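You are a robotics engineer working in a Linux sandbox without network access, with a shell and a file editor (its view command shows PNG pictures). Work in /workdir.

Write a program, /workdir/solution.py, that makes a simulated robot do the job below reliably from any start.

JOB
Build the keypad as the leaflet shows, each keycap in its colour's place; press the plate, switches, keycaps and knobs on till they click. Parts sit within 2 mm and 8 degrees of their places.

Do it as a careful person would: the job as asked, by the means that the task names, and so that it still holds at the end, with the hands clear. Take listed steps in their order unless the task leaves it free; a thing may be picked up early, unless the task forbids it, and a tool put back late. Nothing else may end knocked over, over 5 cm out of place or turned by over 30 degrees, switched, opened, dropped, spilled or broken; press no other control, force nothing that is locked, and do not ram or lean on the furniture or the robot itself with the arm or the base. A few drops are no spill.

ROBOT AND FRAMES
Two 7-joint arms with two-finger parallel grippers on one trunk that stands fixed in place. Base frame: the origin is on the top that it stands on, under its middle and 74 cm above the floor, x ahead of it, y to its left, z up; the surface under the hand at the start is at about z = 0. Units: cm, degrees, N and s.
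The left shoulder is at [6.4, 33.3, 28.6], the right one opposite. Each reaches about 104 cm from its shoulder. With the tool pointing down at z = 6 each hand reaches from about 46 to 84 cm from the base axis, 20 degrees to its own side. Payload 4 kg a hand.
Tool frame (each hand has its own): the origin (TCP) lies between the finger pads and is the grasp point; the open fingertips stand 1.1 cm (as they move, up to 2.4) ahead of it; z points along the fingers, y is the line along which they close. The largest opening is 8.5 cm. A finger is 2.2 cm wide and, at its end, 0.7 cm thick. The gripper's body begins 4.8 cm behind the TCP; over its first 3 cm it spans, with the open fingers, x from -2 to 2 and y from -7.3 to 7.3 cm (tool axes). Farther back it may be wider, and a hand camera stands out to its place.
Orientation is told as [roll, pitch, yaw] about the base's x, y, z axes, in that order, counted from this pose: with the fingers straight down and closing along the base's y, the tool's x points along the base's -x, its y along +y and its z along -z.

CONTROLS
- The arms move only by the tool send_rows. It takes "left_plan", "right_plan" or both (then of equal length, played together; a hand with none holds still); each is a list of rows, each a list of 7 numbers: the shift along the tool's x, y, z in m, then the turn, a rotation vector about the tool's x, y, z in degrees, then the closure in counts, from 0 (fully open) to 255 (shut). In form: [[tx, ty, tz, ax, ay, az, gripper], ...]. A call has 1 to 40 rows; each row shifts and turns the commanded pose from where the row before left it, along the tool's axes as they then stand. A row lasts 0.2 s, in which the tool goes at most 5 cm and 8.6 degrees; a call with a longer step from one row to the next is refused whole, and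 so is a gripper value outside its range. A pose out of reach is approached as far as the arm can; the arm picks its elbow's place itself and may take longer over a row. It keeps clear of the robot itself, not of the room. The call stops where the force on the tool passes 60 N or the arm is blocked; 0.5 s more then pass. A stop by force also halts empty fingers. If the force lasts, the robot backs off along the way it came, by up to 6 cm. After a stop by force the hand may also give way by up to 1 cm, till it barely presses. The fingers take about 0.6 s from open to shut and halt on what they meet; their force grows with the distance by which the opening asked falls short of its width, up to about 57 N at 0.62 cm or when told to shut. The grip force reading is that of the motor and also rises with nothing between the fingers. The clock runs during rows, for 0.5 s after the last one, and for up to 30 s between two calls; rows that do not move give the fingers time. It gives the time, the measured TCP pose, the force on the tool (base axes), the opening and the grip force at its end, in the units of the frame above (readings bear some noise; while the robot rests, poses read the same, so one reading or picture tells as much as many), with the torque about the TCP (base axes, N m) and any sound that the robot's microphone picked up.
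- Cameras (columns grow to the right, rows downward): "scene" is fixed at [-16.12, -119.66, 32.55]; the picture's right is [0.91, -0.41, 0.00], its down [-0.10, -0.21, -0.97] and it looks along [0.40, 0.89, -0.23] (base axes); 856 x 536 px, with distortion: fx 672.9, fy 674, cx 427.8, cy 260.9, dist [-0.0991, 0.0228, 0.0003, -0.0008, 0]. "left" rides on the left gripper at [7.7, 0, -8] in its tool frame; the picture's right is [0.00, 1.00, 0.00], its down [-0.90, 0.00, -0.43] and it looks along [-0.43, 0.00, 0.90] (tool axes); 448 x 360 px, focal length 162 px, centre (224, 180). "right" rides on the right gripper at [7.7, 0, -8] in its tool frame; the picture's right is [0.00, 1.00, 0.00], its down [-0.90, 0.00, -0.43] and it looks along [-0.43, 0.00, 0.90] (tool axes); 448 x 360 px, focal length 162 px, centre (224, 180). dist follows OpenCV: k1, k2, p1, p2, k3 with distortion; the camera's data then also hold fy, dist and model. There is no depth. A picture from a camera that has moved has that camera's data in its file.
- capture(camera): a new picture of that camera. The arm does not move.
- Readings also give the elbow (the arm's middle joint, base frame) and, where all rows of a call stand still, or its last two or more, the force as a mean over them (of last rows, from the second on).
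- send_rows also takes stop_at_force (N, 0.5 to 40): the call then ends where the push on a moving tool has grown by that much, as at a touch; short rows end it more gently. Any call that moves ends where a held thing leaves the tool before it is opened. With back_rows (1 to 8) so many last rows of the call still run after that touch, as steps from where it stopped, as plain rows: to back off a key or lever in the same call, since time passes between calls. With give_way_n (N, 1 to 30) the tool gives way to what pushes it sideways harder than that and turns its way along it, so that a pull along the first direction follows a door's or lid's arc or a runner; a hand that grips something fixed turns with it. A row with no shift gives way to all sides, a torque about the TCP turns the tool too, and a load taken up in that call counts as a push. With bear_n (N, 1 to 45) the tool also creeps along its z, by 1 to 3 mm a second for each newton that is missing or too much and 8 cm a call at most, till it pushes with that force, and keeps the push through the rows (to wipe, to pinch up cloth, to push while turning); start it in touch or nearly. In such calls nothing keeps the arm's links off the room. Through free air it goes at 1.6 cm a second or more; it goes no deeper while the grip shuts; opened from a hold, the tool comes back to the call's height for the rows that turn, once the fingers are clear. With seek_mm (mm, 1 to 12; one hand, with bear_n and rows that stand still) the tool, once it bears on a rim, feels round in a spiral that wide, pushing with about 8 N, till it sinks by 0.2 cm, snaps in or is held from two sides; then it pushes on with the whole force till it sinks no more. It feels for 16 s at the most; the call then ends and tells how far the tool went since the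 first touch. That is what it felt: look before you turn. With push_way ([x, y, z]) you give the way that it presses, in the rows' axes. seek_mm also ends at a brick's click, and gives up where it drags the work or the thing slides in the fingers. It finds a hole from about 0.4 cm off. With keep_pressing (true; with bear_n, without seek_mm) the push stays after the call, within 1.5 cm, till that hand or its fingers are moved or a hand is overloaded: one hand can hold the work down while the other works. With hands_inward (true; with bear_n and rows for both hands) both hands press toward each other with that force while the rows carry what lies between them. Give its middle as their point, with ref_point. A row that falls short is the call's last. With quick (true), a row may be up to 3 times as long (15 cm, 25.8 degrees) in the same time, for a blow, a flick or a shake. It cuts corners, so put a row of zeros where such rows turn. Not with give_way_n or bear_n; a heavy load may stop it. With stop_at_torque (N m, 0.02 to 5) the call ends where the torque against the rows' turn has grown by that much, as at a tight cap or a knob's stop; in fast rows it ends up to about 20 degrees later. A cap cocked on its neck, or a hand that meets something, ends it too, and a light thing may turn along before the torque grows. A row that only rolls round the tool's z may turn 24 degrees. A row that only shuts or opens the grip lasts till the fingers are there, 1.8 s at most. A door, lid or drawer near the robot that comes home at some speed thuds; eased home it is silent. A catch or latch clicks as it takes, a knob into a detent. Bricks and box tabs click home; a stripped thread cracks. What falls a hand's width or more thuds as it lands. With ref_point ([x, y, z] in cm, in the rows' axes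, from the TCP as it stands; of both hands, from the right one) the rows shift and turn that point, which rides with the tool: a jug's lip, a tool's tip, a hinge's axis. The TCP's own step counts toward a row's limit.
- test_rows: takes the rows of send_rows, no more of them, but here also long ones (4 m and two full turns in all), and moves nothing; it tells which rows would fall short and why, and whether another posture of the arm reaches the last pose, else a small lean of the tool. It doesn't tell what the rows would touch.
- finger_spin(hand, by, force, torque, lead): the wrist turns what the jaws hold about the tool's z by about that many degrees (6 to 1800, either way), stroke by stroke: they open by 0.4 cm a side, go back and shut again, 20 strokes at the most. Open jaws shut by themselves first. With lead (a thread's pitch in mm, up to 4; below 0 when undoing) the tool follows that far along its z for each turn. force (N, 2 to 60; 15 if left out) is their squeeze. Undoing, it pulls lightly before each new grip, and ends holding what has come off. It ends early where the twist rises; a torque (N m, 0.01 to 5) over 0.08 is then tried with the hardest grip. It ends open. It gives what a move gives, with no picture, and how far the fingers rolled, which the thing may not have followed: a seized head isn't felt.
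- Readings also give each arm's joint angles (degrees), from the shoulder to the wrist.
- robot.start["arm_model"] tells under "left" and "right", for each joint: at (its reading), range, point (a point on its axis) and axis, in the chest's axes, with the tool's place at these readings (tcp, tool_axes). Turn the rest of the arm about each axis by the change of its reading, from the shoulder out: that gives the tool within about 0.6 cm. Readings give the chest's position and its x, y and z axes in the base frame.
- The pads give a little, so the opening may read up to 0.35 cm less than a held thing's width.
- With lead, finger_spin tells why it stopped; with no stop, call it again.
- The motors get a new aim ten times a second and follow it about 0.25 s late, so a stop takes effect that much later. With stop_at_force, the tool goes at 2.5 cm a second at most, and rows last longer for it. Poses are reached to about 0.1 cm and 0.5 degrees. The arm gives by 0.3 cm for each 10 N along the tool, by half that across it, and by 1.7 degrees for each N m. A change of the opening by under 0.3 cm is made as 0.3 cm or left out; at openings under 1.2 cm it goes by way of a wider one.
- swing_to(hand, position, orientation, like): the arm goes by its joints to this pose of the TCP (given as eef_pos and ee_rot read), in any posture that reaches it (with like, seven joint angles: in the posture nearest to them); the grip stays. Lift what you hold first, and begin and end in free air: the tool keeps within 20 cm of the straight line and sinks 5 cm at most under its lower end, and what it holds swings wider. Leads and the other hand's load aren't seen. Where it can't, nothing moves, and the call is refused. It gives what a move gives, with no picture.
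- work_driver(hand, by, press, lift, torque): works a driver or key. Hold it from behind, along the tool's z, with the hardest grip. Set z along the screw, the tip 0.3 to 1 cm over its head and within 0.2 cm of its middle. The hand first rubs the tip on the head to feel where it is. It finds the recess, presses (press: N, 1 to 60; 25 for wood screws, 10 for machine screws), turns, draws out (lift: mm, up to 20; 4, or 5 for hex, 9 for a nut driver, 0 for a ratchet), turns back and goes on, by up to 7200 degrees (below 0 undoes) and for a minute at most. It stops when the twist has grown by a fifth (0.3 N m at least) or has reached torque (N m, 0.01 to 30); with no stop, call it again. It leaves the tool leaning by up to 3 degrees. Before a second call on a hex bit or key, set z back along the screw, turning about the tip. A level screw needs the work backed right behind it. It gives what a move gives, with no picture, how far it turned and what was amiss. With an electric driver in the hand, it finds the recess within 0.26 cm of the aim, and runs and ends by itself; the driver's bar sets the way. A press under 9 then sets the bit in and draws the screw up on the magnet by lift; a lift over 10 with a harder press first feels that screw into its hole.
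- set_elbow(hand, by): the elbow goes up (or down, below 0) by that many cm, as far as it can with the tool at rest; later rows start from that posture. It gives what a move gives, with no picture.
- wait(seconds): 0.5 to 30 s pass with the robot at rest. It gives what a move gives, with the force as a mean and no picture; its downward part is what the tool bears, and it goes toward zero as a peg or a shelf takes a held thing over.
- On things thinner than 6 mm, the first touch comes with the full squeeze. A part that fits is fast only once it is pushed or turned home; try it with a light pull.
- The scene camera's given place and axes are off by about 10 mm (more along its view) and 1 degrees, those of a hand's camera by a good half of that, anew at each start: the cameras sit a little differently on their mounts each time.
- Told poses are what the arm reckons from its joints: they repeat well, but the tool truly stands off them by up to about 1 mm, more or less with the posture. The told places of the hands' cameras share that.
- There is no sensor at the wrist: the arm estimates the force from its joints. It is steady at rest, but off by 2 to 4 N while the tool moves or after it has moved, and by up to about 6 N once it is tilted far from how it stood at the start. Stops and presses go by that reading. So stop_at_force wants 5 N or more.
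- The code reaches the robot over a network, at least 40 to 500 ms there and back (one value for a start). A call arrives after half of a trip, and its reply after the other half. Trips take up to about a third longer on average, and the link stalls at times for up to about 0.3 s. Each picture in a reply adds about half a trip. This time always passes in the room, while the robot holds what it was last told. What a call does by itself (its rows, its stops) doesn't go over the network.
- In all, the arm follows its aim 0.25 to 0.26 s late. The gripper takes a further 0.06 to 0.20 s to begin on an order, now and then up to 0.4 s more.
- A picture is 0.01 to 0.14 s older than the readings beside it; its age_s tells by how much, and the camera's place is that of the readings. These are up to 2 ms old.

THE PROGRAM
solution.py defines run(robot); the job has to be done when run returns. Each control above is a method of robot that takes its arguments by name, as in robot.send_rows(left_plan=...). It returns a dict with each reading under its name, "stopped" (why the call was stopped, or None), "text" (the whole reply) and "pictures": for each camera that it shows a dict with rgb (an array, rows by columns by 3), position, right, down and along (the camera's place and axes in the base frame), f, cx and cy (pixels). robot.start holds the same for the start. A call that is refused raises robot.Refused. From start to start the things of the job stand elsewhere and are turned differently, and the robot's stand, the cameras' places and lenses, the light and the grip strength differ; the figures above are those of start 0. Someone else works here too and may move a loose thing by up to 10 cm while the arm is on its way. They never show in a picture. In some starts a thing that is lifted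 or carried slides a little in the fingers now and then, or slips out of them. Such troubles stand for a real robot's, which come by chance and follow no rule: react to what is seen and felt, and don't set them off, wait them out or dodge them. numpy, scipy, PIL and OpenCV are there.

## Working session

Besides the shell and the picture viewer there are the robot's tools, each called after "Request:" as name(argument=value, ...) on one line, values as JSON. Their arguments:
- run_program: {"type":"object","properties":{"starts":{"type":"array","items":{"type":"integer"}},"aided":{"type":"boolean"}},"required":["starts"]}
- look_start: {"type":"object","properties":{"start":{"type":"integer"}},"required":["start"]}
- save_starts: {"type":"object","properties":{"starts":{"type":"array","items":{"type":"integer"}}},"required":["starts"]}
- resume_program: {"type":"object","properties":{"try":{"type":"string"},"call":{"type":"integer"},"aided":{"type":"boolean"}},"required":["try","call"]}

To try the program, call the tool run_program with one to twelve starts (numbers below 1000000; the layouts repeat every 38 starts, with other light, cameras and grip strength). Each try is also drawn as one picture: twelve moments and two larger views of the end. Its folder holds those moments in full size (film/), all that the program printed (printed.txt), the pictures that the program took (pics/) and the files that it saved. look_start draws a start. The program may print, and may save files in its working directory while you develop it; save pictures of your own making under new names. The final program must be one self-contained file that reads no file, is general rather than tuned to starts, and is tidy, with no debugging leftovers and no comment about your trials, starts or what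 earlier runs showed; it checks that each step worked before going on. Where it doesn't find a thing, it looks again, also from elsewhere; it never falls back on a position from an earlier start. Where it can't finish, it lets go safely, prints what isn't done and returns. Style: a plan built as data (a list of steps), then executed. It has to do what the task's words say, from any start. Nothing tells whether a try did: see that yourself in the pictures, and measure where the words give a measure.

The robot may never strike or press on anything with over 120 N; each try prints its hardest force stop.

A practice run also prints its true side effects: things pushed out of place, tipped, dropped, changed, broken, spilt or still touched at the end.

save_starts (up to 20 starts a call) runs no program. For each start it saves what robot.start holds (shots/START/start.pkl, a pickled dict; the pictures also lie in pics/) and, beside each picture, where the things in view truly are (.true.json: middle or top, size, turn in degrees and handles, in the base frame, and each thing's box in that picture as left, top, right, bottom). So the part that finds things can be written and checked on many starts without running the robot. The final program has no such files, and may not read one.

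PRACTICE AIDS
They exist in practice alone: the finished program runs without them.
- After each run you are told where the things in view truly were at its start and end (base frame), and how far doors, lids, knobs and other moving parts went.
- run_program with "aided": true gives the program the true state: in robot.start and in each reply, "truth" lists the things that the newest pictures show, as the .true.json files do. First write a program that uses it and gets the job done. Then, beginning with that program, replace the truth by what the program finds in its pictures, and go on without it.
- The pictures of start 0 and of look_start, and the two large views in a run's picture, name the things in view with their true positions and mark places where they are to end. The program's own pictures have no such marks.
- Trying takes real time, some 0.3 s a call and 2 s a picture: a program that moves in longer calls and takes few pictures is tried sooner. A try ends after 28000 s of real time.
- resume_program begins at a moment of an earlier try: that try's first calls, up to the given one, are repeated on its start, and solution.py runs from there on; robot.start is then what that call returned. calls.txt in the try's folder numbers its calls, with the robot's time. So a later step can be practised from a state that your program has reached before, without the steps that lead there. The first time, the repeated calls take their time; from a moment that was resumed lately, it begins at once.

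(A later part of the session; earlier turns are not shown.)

```bash
cd /workdir && cat src/60_grasps.py && sed -n 1,70p src/50_bench.py
```

```text
# ---------------------------------------------------------------- how to take a part, and where to bring it

CLEARANCE = 0.1         # the least gap between a pad and anything else
LEANS = range(-175, 181, 5)


def plane_grid(xs, zs):
    return np.stack(np.meshgrid(xs, zs), -1).reshape(-1, 2)


def pad_axes(lean):
    """The tool's x and z in the x-z plane of a part, as columns."""
    return facing(0, lean)[::2, ::2]


@dataclass(eq=False)
class Hold:
    """How the fingers take a kind of part. They close along the y of a frame that is the part's own, rolled."""
    width: float
    face: tuple             # the half length, bottom and top of the strip on each side on which a pad bears
    rolls: range
    home: float = 0.0       # its height over the case's underside, when it is fitted
    slack: float = 0.0      # how far over that the fingers may have to let it go
    caught: float = 0.0     # if it stops higher than that over its home, it has missed its seat
    rests: tuple = ()       # each tilt at which it lies still, with the tilts from which it falls to it

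    @functools.lru_cache(None)
    def grips(self, lean):
        """Where the middle of the fingertips may stand (x, z) with the tool at a lean, and the cost of each place."""
        half, low, high = self.face
        long = half > 2
        face = plane_grid(np.linspace(-half, half, 217 if long else 17), np.linspace(low, high, 5))
        tips = plane_grid(np.arange(-7, 7.1, 0.5) if long else np.arange(-1.6, 1.61, 0.1), np.arange(-1.3, 1.31, 0.05))
        local = (face - tips[:, None]) @ pad_axes(lean)
        covered = ramp(np.abs(local[..., 0]), 1.1, 0.98) * ramp(local[..., 1], 0, -0.12)
        share = covered.mean(1) * max(1, half / 1.1)
        off_centre = np.abs(covered @ face[:, 0] / (covered.sum(1) + 1e-9)) / half
        depth = -local[..., 1].min(1)
        good = share > 0.22
        return tips[good], (1.6 * (1 - np.sqrt(share)) + (1.5 if long else 0.5) * off_centre + 0.03 * depth)[good]

    def tool(self, lean, tips):
        """The tool's pose in the rolled frame."""
        R = facing(0, lean)
        return pose(np.array([tips[0], 0, tips[1]]) - R[:, 2] * tip_reach(self.width), R)


HOLDS = {
    CIRCUIT_BOARD: Hold(4.4, (10.7, 0.0, BOARD_HEIGHT), range(90, 360, 180), CASE_HEIGHT, 0.22, 0.42),
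    PLATE: Hold(4.6, (10.8, 0.15, PLATE_HEIGHT), range(90, 360, 180), CASE_HEIGHT + BOARD_HEIGHT, 0.02, 0.32),
    SWITCH: Hold(1.54, (0.78, -0.095, -0.015), range(0, 360, 90), 1.975, 0.3, 0.7, (
        (31, (31, 20, 40)), (0, (0,)), (75, (75, 65, 82)), (110, (110, 100)), (136, (136,)))),
    KEYCAP: Hold(1.8, (0.88, -0.5, 0.3), range(0, 360, 90), 3.08, 0.0, 0.32, (
        (0, (0, 15, 30, 40)), (93, (93, 80, 100)), (113, (113,)), (180, (180,)))),
    KNOB: Hold(2.0, (0.3, -0.55, 0.55), range(0, 360, 15), 3.4, 0.0, 0.8, (
        (0, (0, 15, 28)), (90, (90, 78, 102)), (180, (180,))))}
ANYHOW = Hold(0.9, (0.6, -1.1, -0.08), range(0, 360, 15))       # in a level frame at the top of a part, however it lies


class Section:
    """The room for the pads on both sides of a part, in the plane across their closing line."""

    STEP = 0.2
    DEPTHS = np.array([0, 0.6, 1.2, 2.1, 3.0])
    OUTLINE = np.vstack([plane_grid(np.linspace(-1.1, 1.1, 9), [0]),
                         plane_grid([-1.1, 0, 1.1], np.linspace(-0.3, -3, 10))])
    LAYERS = np.searchsorted(DEPTHS, -OUTLINE[:, 1] - 0.01)

    def __init__(self, frame, hold, opening, room):
        self.hold = hold
        self.low = -np.array([min(hold.face[0], 6) + 5.6, 5.0])
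        xs, zs = (np.arange(low, -low + self.STEP, self.STEP) for low in self.low)
        backs = opening / 2 + thickness(self.DEPTHS)
        ys = np.r_[np.linspace(hold.width / 2, backs[0], 4, endpoint=False), backs]
        points = np.stack(np.meshgrid(xs, np.r_[ys, -ys], zs, indexing="ij"), -1)
        gaps = room.distance(apply(frame, points), 0.6).reshape(len(xs), 2, len(ys), len(zs)).min(1)
        self.gaps = np.minimum.accumulate(gaps, 1)[:, 4:].transpose(1, 2, 0).astype(np.float32, "C")

    @functools.lru_cache(256)
    def blocked(self, lean):
        """For each of the hold's grips at a lean: infinite where the pads have no room, else 0."""
        tips, _ = self.hold.grips(lean)
        if not len(tips):
            return np.zeros(0)
        cells = (tips[:, None] + self.OUTLINE @ pad_axes(lean).T - self.low) / self.STEP
        gaps = [sample(layer, cells[:, self.LAYERS == k]).min(1) for k, layer in enumerate(self.gaps)]
        return np.where(np.min(gaps, 0) >= CLEARANCE, 0, np.inf)


def hover(T, opening, blankets, load=NOTHING):
    """T, lifted over the blankets; the pads keep to their planes."""
    up = unit(Z - T[2, 1] * T[:3, 1])
    points = apply(T, np.vstack([finger_points(round(opening, 1)), palm_points(round(opening, 1)), load]))
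    lift = max(1.5, (Bench.LYING + 0.6 - points[:, 2].min()) / up[2])
    while lift < 15 and blankets.gap(points + lift * up) < 0.55:
        lift += 0.25
    return shifted(T, lift * up)


def pinched(points):
    """How wide a thing is between the pads, from its points in the tool frame."""
    across = points[(np.abs(points[:, 0]) < 1.1) & (points[:, 2] < tip_reach(ANYHOW.width) - 0.1), 1]
    return np.ptp(across) if len(across) else 0.0


def standing(kind, tilt):
    """The pose of a part that is tipped about its y and touches the level plane through the origin."""
    R = turn(Y, tilt)
    return pose(-Z * (kind.points @ R[2]).min(), R)


@dataclass(eq=False)
class Goal:
    """Where the rolled frame may be let go: in the pose release on any of the sites. It then falls to the pose rest."""
    sites: list
    release: np.ndarray
    rest: np.ndarray            # None in the keypad
    section: Section
    costs: dict                 # of each lean that it allows


@dataclass
class Move:
    """A way to take a part and to bring it somewhere."""
    hand: Hand
    hold: Hold
    width: float            # of the part between the fingers
    opening: float
    start: np.ndarray           # the part's pose, rolled to suit its goal
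    grip: np.ndarray            # the tool's pose in the part's frame
    goal: np.ndarray
    rest: np.ndarray            # the pose in which it then lies; None in the keypad


class Planner:
    """Finds the moves that bring a loose part to its place in the keypad, by way of the bench where it has to."""

    # How much wider than a part the fingers open, the berth of loose things, and the reach to spare
    CARES = ((1.05, 0.3, 1.0), (0.6, 0.03, 0.4))

    def __init__(self, bench, hands, part, home):
        """hands are in the order of preference."""
        self.bench, self.hands, self.part, self.home, self.hold = bench, hands, part, home, HOLDS[part.kind]
        self.blankets = Room(bench.blankets())
        ground = bench.ground(CLEARANCE * (part.kind is CIRCUIT_BOARD))     # so thin that the fingers need all of it
        self.rooms = {(hand, berth): Room(ground + bench.things(part, berth) + other.body(parked=True))
                      for hand, other in (hands, hands[::-1]) for _, berth, _ in self.CARES}
        self.budget = 30        # of poses on the bench from which to plan on

    def workable(self, hand, T, opening, berth, spare):
        """Whether a hand can come down to T and stand there, with some of its reach to spare."""
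        room, opening = self.rooms[hand, berth], round(opening, 1)
        if not Chain.SPAN[0] + spare < hand.chain.span(T) < Chain.SPAN[1] - spare:
            return False
        if room.gap(apply(T, palm_points(opening)), 0.3) < 0.25:
            return False
        q = hand.chain.solve(T)
        if q is None or hand.gaps(T, q, room, opening)[1:].min() < 0.25:
            return False
        way = between(T, hover(T, opening, self.blankets), 0.8)
        postures = hand.chain.follow(q, way) if hand.chain.span(way[-1]) < Chain.SPAN[1] - spare else None
        return postures is not None and hand.chain.solve(way[-1]) is not None and all(
            np.all(hand.gaps(A, posture, room, opening) > (CLEARANCE / 2, 0.2, 0.2))
            for A, posture in zip(way, postures))

    def seats(self):
        """The goals in the keypad. The camera is on the upper side, so that it looks down along the part."""
        hold, room = self.hold, self.rooms[self.hands[0], self.CARES[1][1]]
        if self.part.kind.long:
            costs = {lean: 0.025 * abs(lean) for lean in range(-10, 31, 5)}
        else:
            costs = {lean: 0.012 * abs(lean - 22) for lean in range(0, 41, 5)}
        rolls = range(0, 360, 30) if self.part.kind is KNOB else (90, 270)
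        sites = [self.home @ pose(R=turn(Z, roll)) for roll in rolls]
        return [Goal([site], np.eye(4), None, Section(shifted(site, Z * (hold.slack + CLEARANCE)), hold,
                                                      hold.width + 0.8, room), costs) for site in sites]

    def sites(self):
        """Level frames on free spots of the kit's board; first those in which the hand leans along the board."""
        spots = sorted(self.bench.spots(self.part), key=lambda spot: np.linalg.norm(spot - self.part.place))
        return [pose(spot, self.bench.kit[:3, :3] @ turn(Z, yaw)) for yaws in (
            (90, 270), (60, 120, 240, 300), (0, 180, 30, 150, 210, 330)) for spot in spots for yaw in yaws]

    def stage(self, hold, release, rest, tilt, cost):
        """A goal on the kit's board, with the rolled frame tipped by tilt."""
        slants = {lean: (lean - tilt + 180) % 360 - 180 for lean in LEANS}
        return Goal(self.sites, release, rest, Section(release, hold, 3.0, Room([self.bench.top])),
                    {lean: cost + 0.004 * abs(slant) for lean, slant in slants.items() if -40 <= slant <= 60})

    def stages(self):
        """The goals on the kit's board; the more upright the part comes to lie, the better."""
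        kind, goals = self.part.kind, []
        for (rest, tilts), sign, drop in itertools.product(self.hold.rests, (1, -1), (0.0, 0.2, 0.4)):
            cost = 1.5 * (rest > 40) + 1.5 * (rest > 100) + 1.2 * drop
            goals += [self.stage(self.hold, shifted(standing(kind, sign * tilt), drop * Z), standing(kind, sign * rest),
                                 sign * tilt, cost + 0.008 * abs(tilt - rest))
                      for tilt in tilts if sign > 0 or 0 < tilt < 180]
        return goals

    def ideas(self, T, goals, play, berth):
        """The grips on the part in pose T that leave the pads room there and at a goal, with their costs."""
        hold, kind = goals[0].section.hold, self.part.kind
        if hold is ANYHOW:
            base = pose(np.r_[T[:2, 3], apply(T, kind.points)[:, 2].max()])
        else:
            base = T @ pose(R=turn(Z, heading(T[2, :2]) if kind is KNOB else 0))
        for roll in hold.rolls:
            frame = base @ pose(R=turn(Z, roll))
            if abs(frame[2, 1]) > 0.75:
                continue
            inner = inverse(frame) @ T if hold is ANYHOW or kind.long else np.eye(4)    # the part in the frame
            opening = play + (2 * np.abs(apply(inner, kind.points)[:, 1]).max() if hold is ANYHOW else hold.width)
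            section = Section(frame, hold, opening, self.rooms[self.hands[0], berth])
            ends = [goal for goal in goals if not kind.long or goal.sites[0][:3, 0] @ frame[:3, 0] > 0]
            for lean in LEANS:
                slant = angle(frame[:3, :3] @ facing(0, lean)[:, 2], -Z)
                for goal in [goal for goal in ends if lean in goal.costs] if slant < 64 else ():
                    tips, costs = hold.grips(lean)
                    costs = costs + section.blocked(lean) + goal.section.blocked(lean)
                    if np.isfinite(costs).any():
                        grip = hold.tool(lean, tips[costs.argmin()])
                        failed = sum(np.all(np.less(apart(frame @ grip, old), (3, 20))) for old in self.part.failures)
                        cost = costs.min() + goal.costs[lean] + 0.004 * slant + 0.6 * failed + 0.3 * opening
                        if hold is ANYHOW:
                            cost += 4 * (1 - pinched(apply(inverse(grip) @ inner, kind.points)) / (opening - play))
                        if failed < 2:
                            yield cost, opening, frame, inner, grip, goal

    def moves(self, T, goals):
        """The workable moves from pose T, the best first."""
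        for play, berth, spare in self.CARES:
            rated, takes, tried = [], {}, set()
            for (cost, *idea, grip, goal), hand in itertools.product(self.ideas(T, goals, play, berth), self.hands):
                if goal.rest is None:
                    cost += 0.04 * max(hand.chain.span(goal.sites[0] @ grip) - 66, 0)
                rated.append((cost + 0.1 * self.hands.index(hand), hand, *idea, grip, goal))
            for _, hand, opening, frame, inner, grip, goal in sorted(rated, key=lambda idea: idea[0]):
                key = (hand, *np.round(frame @ grip, 1).ravel())
                if key not in takes:
                    takes[key] = self.workable(hand, frame @ grip, opening, berth, spare)
                for site in goal.sites if takes[key] else ():
                    end, rest = site @ goal.release, None if goal.rest is None else site @ goal.rest @ inner
                    key = (hand, rest is None or round(rest[2, 2], 1), *np.round(site[:3, 3]),
                           *np.round((end @ grip)[:3, :3], 1).ravel())
                    if key not in tried and self.workable(hand, end @ grip, opening - play + 0.8, berth, 1.0):
                        yield Move(hand, goal.section.hold, opening - play, opening, frame @ inner,
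                                   inverse(inner) @ grip, end @ inner, rest)
                    tried.add(key)

    def fingertip_pose(self, hand, point, overlap):
        """A pose in which the lower edge of a hand's shut fingertips overlaps a point of the keypad, or None."""
        options = []
        for yaw, lean in itertools.product((90, 270, 60, 120, 240, 300), (*range(10, 46, 5), *range(-45, -9, 5))):
            R = self.home[:3, :3] @ facing(yaw, lean)
            T = pose(point - R @ ((overlap - 1.1) * np.sign(lean), 0, tip_reach(0)), R)
            options.append((abs(lean) + 0.3 * apart(T, hand.aim)[1] + 20 * bool(yaw % 90)
                            + 2 * max(hand.chain.span(T) - 66, 0), T))
        return next((T for _, T in sorted(options, key=lambda option: option[0])
                     if self.workable(hand, shifted(T, 0.3 * Z), 0.0, self.CARES[0][1], 0.5)), None)

    def shove(self):
        """How shut fingertips push the part out into the open: the hand, its first pose and its shift; or None."""
        place, points = self.part.place, apply(self.part.pose, self.part.kind.points)
        walls = Room(self.bench.things(self.part) + (self.bench.board if place[2] < BOARD[1][2] + 0.3 else []))
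        room, options = self.rooms[self.hands[0], self.CARES[1][1]], []
        top, track = points[:, 2].max(), np.linspace(0, 3, 7)[:, None]
        for yaw in range(0, 360, 15):
            way = turn(Z, yaw) @ X
            free = walls.distance(place + track * way, 3.0)
            if free.min() < min(free[0], 1.0) - 0.1 or free[-1] < 1.3:
                continue
            for roll, lean, side, depth, aside in itertools.product(
                    range(0, 360, 90), (0, -22, 22, -40, 40), (0, -15, 15), (0.9, 0.6, 0.35), (0, -0.6, 0.6)):
                R = facing(yaw + roll, lean, side)
                tips = (finger_points(0) - Z * tip_reach(0)) @ R.T
                start = np.r_[place[:2], top - depth - tips[:, 2].min()] + aside * np.cross(Z, way)
                front = (tips[tips[:, 2] + start[2] < top] @ way).max()
                start += (((points - place) @ way).min() - front - 0.25) * way
                if room.gap(start + tips + track[:, None] * way) > CLEARANCE:
                    cost = 0.02 * (abs(lean) + abs(side)) + abs(aside) - 2 * depth - free[-1]
                    options.append((cost, pose(start - R[:, 2] * tip_reach(0), R), track[-1] * way))
        for (_, T, shift), hand in itertools.product(sorted(options, key=lambda option: option[0]), self.hands):
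            if all(self.workable(hand, shifted(T, k * shift), 0.0, self.CARES[1][1], 0.5) for k in (0, 1, 0.5)):
                return hand, T, shift
        return None

    def direct(self, T):
        return next(self.moves(T, self.seats), None)

    def detours(self, T):
        """The moves onto the kit's board: by the part's faces, else however the fingers can get at it."""
        yield from self.moves(T, self.stages)
        level = pose(Z * (np.ptp(apply(T, self.part.kind.points)[:, 2]) + 0.1))
        yield from self.moves(T, [self.stage(ANYHOW, level, shifted(level, -0.1 * Z), 0, 0)])

    def first_move(self, T, depth=3):
        """The first move of a whole way from pose T into the keypad, or None."""
        move, hopeless = self.direct(T), []
        if move or not depth or self.part.kind.long:
            return move
        for move in self.detours(T):
            if any(np.all(np.less(apart(move.rest, other), (1, 10))) for other in hopeless):
                continue
            self.budget -= 1
            if self.first_move(move.rest, 0 if move.rest[2, 2] > 0.7 else depth - 1):
                return move
            hopeless.append(move.rest)
            if self.budget <= 0:
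                break
        return None


# ---------------------------------------------------------------- what lies on the bench

# The kit's frame lies on the bench under the middle of the case, with x toward the leaflet and y along the case.
BOARD = ((-5.7, -32, 0), (13.3, 32, 1))
FIXTURES = ([((8, y - 0.5, 1), (11.2, y + 0.5, 2.2)) for y in (-18.9, -6.3, 6.3, 18.9)]
            + [((x - 0.5, 15.8, 1), (x + 0.5, 28.4, 1.45)) for x in (-2.8, 2.8)]
            + [((a * x, b * y, 1), (a * 3, b * 11.5, 1.7))
               for a in (1, -1) for b in (1, -1) for x, y in ((2.4, 9.2), (0.9, 10.9))])
LEAFLET_WIDTH, LEAFLET_SLOPE, LEAFLET_LEAN = 42.0, 32.0, 33.0
CLUTTER = 9.0           # nothing else near the kit is taller
CELL = 0.25


class Slab:
    """The shape of a long part, as boxes. level is the height of its underside as the kit is laid out."""

    long = True

    def __init__(self, name, level, blocks):
        self.name, self.level, self.blocks = name, level, blocks
        self.points = np.vstack([skin(low, high, 0.8) for low, high in blocks])

    def solids(self, T, slack=0.0):
        return [Box(T, np.subtract(low, slack), np.add(high, slack)) for low, high in self.blocks]


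CASE = Slab("case", 1.0, [((-2.3, -10.8, 0), (2.3, 10.8, CASE_HEIGHT))] + [
    ((-0.2, y - 0.2, 0), (0.2, y + 0.2, 1.8)) for y in PINS])
CIRCUIT_BOARD = Slab("circuit board", 2.2, [((-2.3, -10.7, 0), (2.3, 10.7, BOARD_HEIGHT))] + [
    ((-half, y - half, 0), (half, y + half, top)) for y in SHAFTS for half, top in ((0.65, 0.85), (0.36, 2.6))])
PLATE = Slab("plate", 2.2, [((-2.3, -10.8, 0), (2.3, 10.8, PLATE_HEIGHT))])


def level_grid(frame, low, high, height):
    """Points on a level plane, a CELL apart (x by y by 3)."""
    x, y = np.meshgrid(*(np.arange(a, b, CELL) for a, b in zip(low, high)), indexing="ij")
    return apply(frame, np.stack([x, y, np.full_like(x, height)], -1))


def disc(radius):
    ticks = np.arange(-int(radius / CELL), int(radius / CELL) + 1) * CELL
    return np.hypot(*np.meshgrid(ticks, ticks)) <= radius


def mean_in(image, shape):
    return cv2.filter2D(np.float32(image), -1, np.float32(shape) / shape.sum(), borderType=cv2.BORDER_CONSTANT)


def spot_long_part(name, shot, height):
    """A rough pose of a long part that a picture from above shows, or None."""
    points = level_grid(np.eye(4), shot.camera[:2, 3] - 36, shot.camera[:2, 3] + 36, height + 0.5)
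    _, white, black, *hues = np.moveaxis(shot.tints, 2, 0)
    looks = {"circuit board": hues[list(HUES).index("green")], "plate": white * ramp(shot.light, -0.35, -0.1),
             "case": (white + black) * ramp(shot.light, 0.0, -0.3)}[name]
    seen = shot.sees(points)
    image = np.float32(seen * sample(np.float32(looks), shot.project(points)))
    offsets = np.stack(np.meshgrid(*[np.arange(-52, 53) * CELL] * 2, indexing="ij"), -1)
    best, found = 0.3, None
    for yaw in range(-90, 90, 3):
        across, along = np.moveaxis(np.abs(offsets @ turn(Z, yaw)[:2, :2]), 2, 0)
        beyond = np.maximum(across - 2.25, along - 10.75)
        inside, around = (beyond < 0) & ((beyond > -1) | (name == "circuit board")), (beyond > 0) & (beyond < 1)
        score = cv2.filter2D(image, -1, np.float32(inside / inside.sum() - around / around.sum()))
        if score.max() > best:
            place = points[np.unravel_index(score.argmax(), score.shape)]
            best, found = score.max(), pose(np.r_[place[:2], height], turn(Z, yaw))
    return found
```

View /workdir/tmp/a.png

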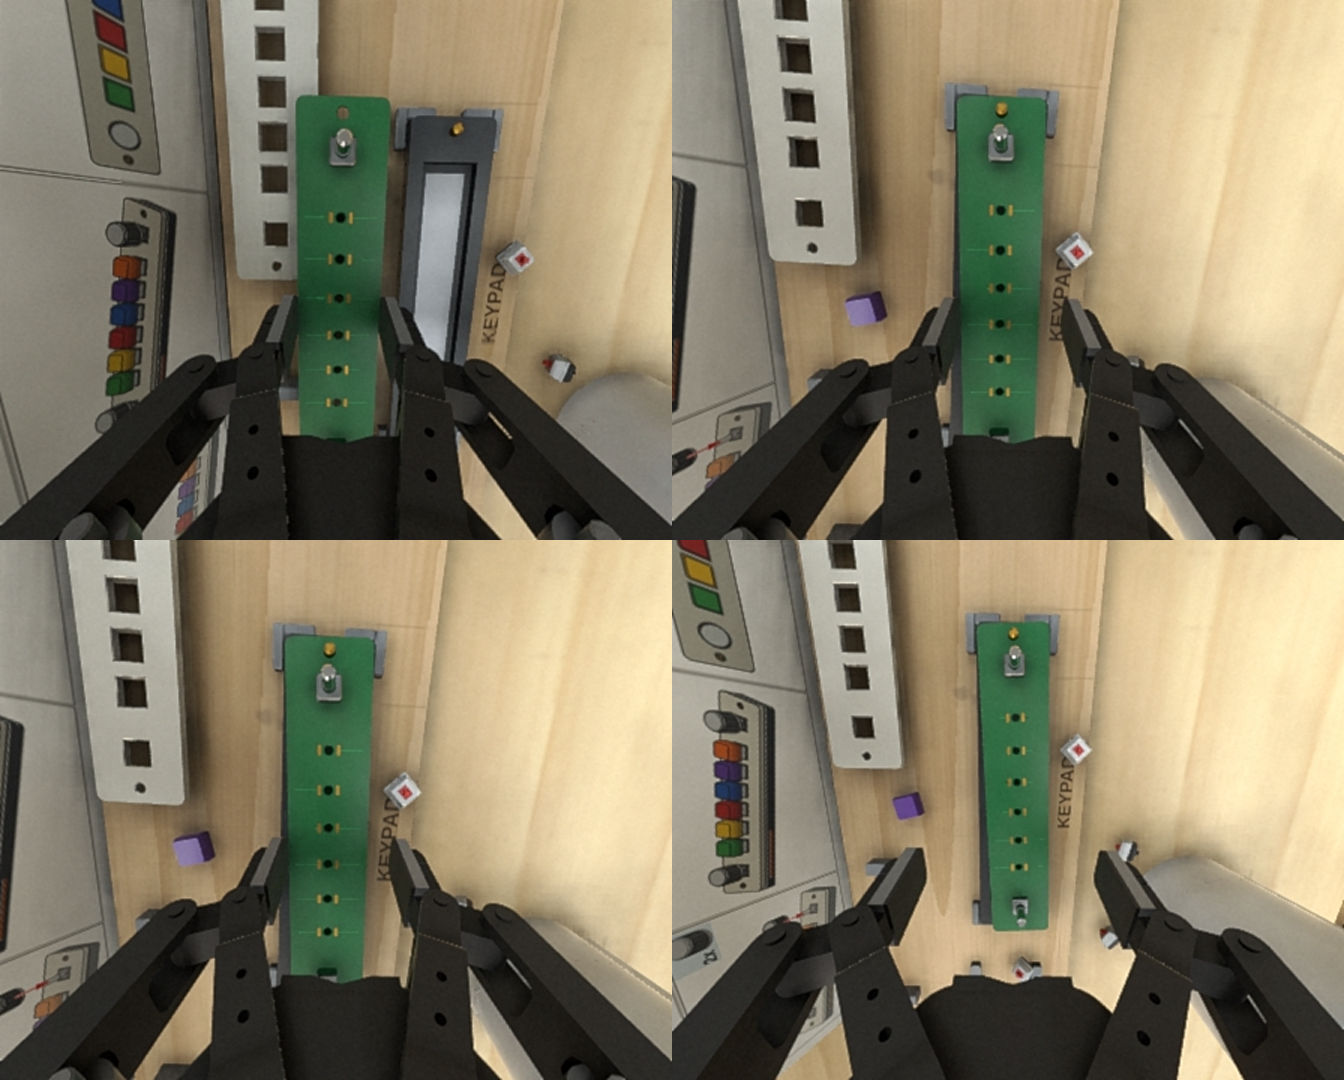

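```bash
cd /workdir && ./lg 033_start58 66 125 | cut -c1-230; cat src/z_debug.py
```

```text
 69 221.3 measure = [31.28 -30.27 2.24] t0 y-0 err [-0.02 0.12 0.04] t0 y-90.0 | moved [0.01 0.04 0.01 0.14 0.04 -0.01] | match 0.99 
 71 225.1 feel = False off [0.03 0.02 -0.07] F [0.4 0.5 0.9] w 5.52 
 73 227.7 take = opening 4.40 
 75 229.7 measure = [27.67 -42.99 3.92] t1 y0 err [-0.04 0.1 0.12] t1 y-90.0 | moved [-0. 0. 0.09 0.07 -0.68 0.01] | match 0.96 
 75 229.7 sight_keypad = [21.63 -42.9 1. ] y0.04 match 0.92 
 81 238.7 reach = off [-0.03 -0.06 0.05 0.3 -0.2 -0.09] 
 82 241.4 feel = True off [0.01 0. 0.59] F [0.9 0.6 -1.3] w 4.40 
 83 258.9 ! send_rows the left tool went since the first touch: [-0.08, 0.14, -0.17]
 83 258.9 bear = 10 {'seek_mm': 3} tip [21.64 -43.28 2.29] F [11.6 -1.8 7.2] w 4.60 
 84 260.9 bear = 2.4 {} tip [21.64 -43.27 2.29] F [12. -5.4 1.1] w 4.60 
 87 264.1 TROUBLE in measure the circuit board isn't where it should be match 0.36
 87 264.1 recover 
 94 272.7 inspect = True left [21.44 -44.64 3.84] t9 y2 err [0.31 -1.85 1.32] t2 y-87.0 
 94 272.7 take left open 5.5 [21.39 -44.59 6.11] y-89 l16 s-1 -> [21.63 -42.47 4.43] y-90 l25 s-0 SEAT
 97 276.8 TROUBLE in measure the circuit board isn't where it should be match 0.48
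 97 276.8 recover 
 102 282.7 inspect = True left [21.41 -43.78 4.25] t11 y1 err [0.29 -1.03 1.72] t2 y-87.0 
 102 282.7 take right open 5.5 [21.38 -44.46 6.41] y92 l31 s1 -> [21.63 -43.14 4.45] y90 l20 s0 SEAT
 102 282.7 detour = 3 
 108 301.0 TROUBLE in measure the circuit board isn't where it should be match 0.47
 108 301.0 recover 
 113 306.8 inspect = True right [21.35 -42.82 4.42] t9 y1 err [0.22 -0.03 1.91] t2 y-87.0 
 113 306.8 take right open 5.5 [21.3 -43.42 6.61] y92 l29 s2 -> [21.63 -43.14 4.45] y90 l20 s0 SEAT
 116 311.0 measure = [21.31 -42.57 4.34] t10 y1 err [0.18 0.22 1.82] t2 y-87.0 | moved [-0.04 0.25 -0.08 0.42 -0.03 -0. ] | match 0.58 
 118 314.7 feel = False off [-0.02 0.03 -0. ] F [0.9 -2.7 -0.4] w 5.52 
 119 315.9 TROUBLE in take the fingers miss the circuit board 
 119 315.9 recover 
 125 322.6 inspect = True right [21.33 -42.77 4.41] t10 y1 err [0.18 0.02 1.89] t2 y-87.0 
 125 322.6 take left open 5.5 [21.23 -42.71 6.68] y-90 l16 s-2 -> [21.63 -42.47 4.43] y-90 l25 s-0 SEAT


# ================= development log only
import pickle, time, traceback
np.set_printoptions(precision=2, suppress=True, linewidth=220)
class D:
    f = None; calls = 0; t = 0; truth = []; depth = 0; shots = []; tag = ''; last = None; reply = None
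NAMES = {'switch': 'key switch', 'keycap': 'square keycap', 'knob': 'encoder knob', 'plate': 'switch plate', 'circuit board': 'keypad circuit board', 'case': 'keypad case'}
def log(*a):
    print('%4d %6.1f' % (D.calls, D.t), ' ' * D.depth, *a, file=D.f, flush=True)
def tf(T):
    return '%s y%.0f l%.0f s%.0f' % (T[:3, 3], heading(T[:3, 0]), np.degrees(np.arcsin(np.clip(T[2, 0], -1, 1))), np.degrees(np.arcsin(np.clip(T[2, 1], -1, 1))))
def pf(kind, T):
    s = '%s t%.0f y%.0f' % (T[:3, 3], angle(T[:3, 2], Z), heading(T[:3, 0]))
    if kind is None: return s
    c = apply(T, Z * (kind.points[:, 2].max() + kind.points[:, 2].min()) / 2)
    C = [t for t in D.truth if t['name'] == NAMES[kind.name]]
    if C:
        t = min(C, key=lambda t: np.linalg.norm(c - t['centre']))
        s += ' TRUE err %s t%s y%s' % (c - t['centre'], t.get('tilt'), t.get('yaw'))
    return s
class Spy:
    def __init__(s, r): s.r = r; s.start = r.start; s.Refused = r.Refused
    def __getattr__(s, n):
        def call(**k):
            try: r = getattr(s.r, n)(**k)
            except s.Refused as e: log('! REFUSED', n, str(e)[:200]); raise
            if D.calls > 1600: raise SystemExit('debug cap')
            D.calls += 1; D.t = r.get('t', D.t); D.reply = r
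            if n == 'capture':
                D.truth = r.get('truth') or []; D.last = {k: v for k, v in r['pictures'][k['camera']].items() if k != 'rgb'}
            h = [l for l in r['text'].splitlines() if l.startswith('heard') or 'first touch' in l or 'short' in l]
            if h or r.get('stopped'): log('!', n, (r.get('stopped') or '')[:110], *[l[:160] for l in h if not l.startswith('stopped')])
            return r
        return call
def wrap(cls, name, before=None, after=None):
    old = getattr(cls, name)
    def new(self, *a, **k):
        if before: log(name, before(self, *a, **k))
        D.depth += 1; c = time.process_time()
        try: r = old(self, *a, **k)
        except Trouble as e:
            if not getattr(e, 'logged', 0): log('TROUBLE in', name, e, D.fit if name == 'measure' else ''); e.logged = 1
            raise
        finally: D.depth -= 1
        if after:
            s = after(self, r, *a, **k)
            if s is not None: log(name, '=', s, '(%.0fs)' % (time.process_time() - c) if time.process_time() - c > 4 else '')
        return r
    setattr(cls, name, new)
def shot_after(s, r, hand):
    D.shots.append(dict(call=D.calls, cam=hand.name, pic=D.last, truth=D.truth, pose=hand.pose, opening=hand.opening, mount=hand.mount, calibrated=hand.calibrated, tag=D.tag)); s.call = D.calls
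wrap(Shot, '__init__', None, shot_after)
def mv(m):
    if m is None: return 'none'
    return '%s%s open %.1f %s -> %s %s' % (m.hand.name, '*' * (m.hold is ANYHOW), m.opening, tf(m.start @ m.grip), tf(m.goal @ m.grip), 'SEAT' if m.rest is None else 'release %.0f rest %.0f' % (angle(m.goal[:3, 2], Z), angle(m.rest[:3, 2], Z)))
def setag(t): D.tag = t; return t
wrap(Builder, 'fit', lambda s, st: '=========== ' + str(st), lambda s, r, st: r)
wrap(Scout, 'get_to_know', None, lambda s, r: '%s keypad %s mounts %s' % (r, tf(s.bench.keypad), [h.mount[:3, 3] for h in s.hands]))
wrap(Bench, 'take_stock', None, lambda s, r, sh: ' '.join('%s%s%s' % (p.colour or (p.kind.name[:2] if p.kind else ''), '' if p.kind else '?', np.r_[p.place[:2].round(), round(p.tilt)].astype(int)) for p in s.loose))
wrap(Bench, 'map_out', None, lambda s, r, sh: None if r is None else r[:3, 3])
wrap(Scout, 'look', None, lambda s, r, *a, **k: 'NO VIEW of %s' % a[0] if r is None else None)
wrap(Scout, 'inspect', lambda s, p: setag('inspect %s %s' % (p.kind and p.kind.name, p.place)), lambda s, r, p: '%s %s %s' % (r, s.hands[0].name, pf(p.kind, p.pose)))
wrap(Scout, 'search_round', lambda s, p: setag('search %s' % p)); wrap(Scout, 'search_all', lambda s, p: setag('search all'))
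wrap(Builder, 'take', lambda s, p, m: setag('take') and mv(m), lambda s, r, p, m: 'opening %.2f' % m.hand.opening)
def boxes(room): return [(b.pose, b.half, b.radius) for b in room.things]
def rec(s, p, g, d, sh, *a):
    D.shots[-1].setdefault('measures', []).append(dict(kind=p.kind.name, colour=p.colour, guess=g, doubt=d, blinds=boxes(s.bench.blinds(p)), keypad=s.bench.keypad, fitted=[(f.kind.name, f.pose) for f in s.bench.fitted])); D.best = -9
_measure = Builder.measure
def measure(s, *a):
    rec(s, *a); return _measure(s, *a)
Builder.measure = measure
wrap(Builder, 'measure', None, lambda s, r, p, g, *a: '%s | moved %s | %s' % (pf(p.kind, r), (difference(r, g) * (1, 1, 1, 57, 57, 57)).round(2), D.fit))
wrap(Scout, 'find_keypad', lambda s: ''); wrap(Scout, 'sight_keypad', None, lambda s, r, *a: '%s y%.2f %s' % (r[:3, 3], heading(r[:3, 0]), D.fit))
wrap(Builder, 'aim_at_seat', lambda s, *a: setag('beside')); wrap(Builder, 'lay_down', lambda s, p, m, g: g[:3, 3]); wrap(Builder, 'insert'); wrap(Builder, 'mount')
wrap(Builder, 'dislodge', lambda s, p: '', lambda s, r, p: '%s %s' % (r, p.part.place)); wrap(Builder, 'recover', lambda s: ''); wrap(Builder, 'press_with_fingertips', lambda s, *a: ''); wrap(Builder, 'advance')
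wrap(Builder, 'let_go', lambda s, h: setag('let go'))
def hs(h): return 'F %s w %.2f' % (h.force.round(1), h.opening)
wrap(Hand, 'feel', None, lambda h, r, T, *a: '%s off %s %s' % (r, difference(h.pose, T)[:3], hs(h)))
wrap(Hand, 'reach', None, lambda h, r, T, *a: 'off %s' % (difference(h.pose, T) * (1, 1, 1, 57, 57, 57)) if h.miss(T) > a[0] else None)
wrap(Hand, 'bear', None, lambda h, r, f, **k: '%s %s tip %s %s' % (f, k, apply(h.pose, Z * tip_reach(h.opening)), hs(h)))
wrap(Hand, 'detour', None, lambda h, r, *a: r and len(r))
wrap(Hand, 'swing', None, lambda h, r, q: 'POSTURE OFF %s' % np.degrees(h.q - q).round() if np.abs(h.q - q).max() > .2 else None)
wrap(Hand, 'travel', None, lambda h, r, room, T, *a: 'OFF %s' % difference(h.pose, T)[:3] if h.miss(T) > 0.5 else None)
def route_after(h, r, room, T, *a):
    if r is None: return 'NONE to %s from %s %s' % (tf(T), tf(h.pose), np.degrees(h.q).round())
    if h.q[5] < 0: return 'FLIPPED %s' % np.degrees(h.q).round()
    if len(h.load) and r[1][1:]:
        qs = r[1]
        return 'carry top %.0f max %.0f' % (r[0][2, 3], max(A[2, 3] for a, b in zip(qs, qs[1:]) for A in h.chain.sweep(a, b)[1]))
wrap(Hand, 'route', None, route_after)
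_refine, _rims, _run, _print = refine, sight_rims, run, print
D.fit = ''; D.best = -9
def refine(*a, **k):
    r = _refine(*a, **k)
    if r.score > D.best: D.fit, D.best = 'gains %s' % r.gains.mean(0).round(1), r.score
    return r
def sight_rims(*a, **k):
    r = _rims(*a, **k); D.fit = 'match %.2f' % r.match; return r
def run(robot):
    D.f = open('log.txt', 'w'); t0 = time.time()
    try: _run(Spy(robot))
    except (Exception, SystemExit): traceback.print_exc(file=D.f); print(traceback.format_exc()[-600:])
    finally:
        pickle.dump(D.shots, open('shots.pkl', 'wb')); D.f.flush()
        print('calls', D.calls, 'shots', len(D.shots), 'sim', round(D.t), 'cpu', round(time.process_time()), 'real', round(time.time() - t0))
```

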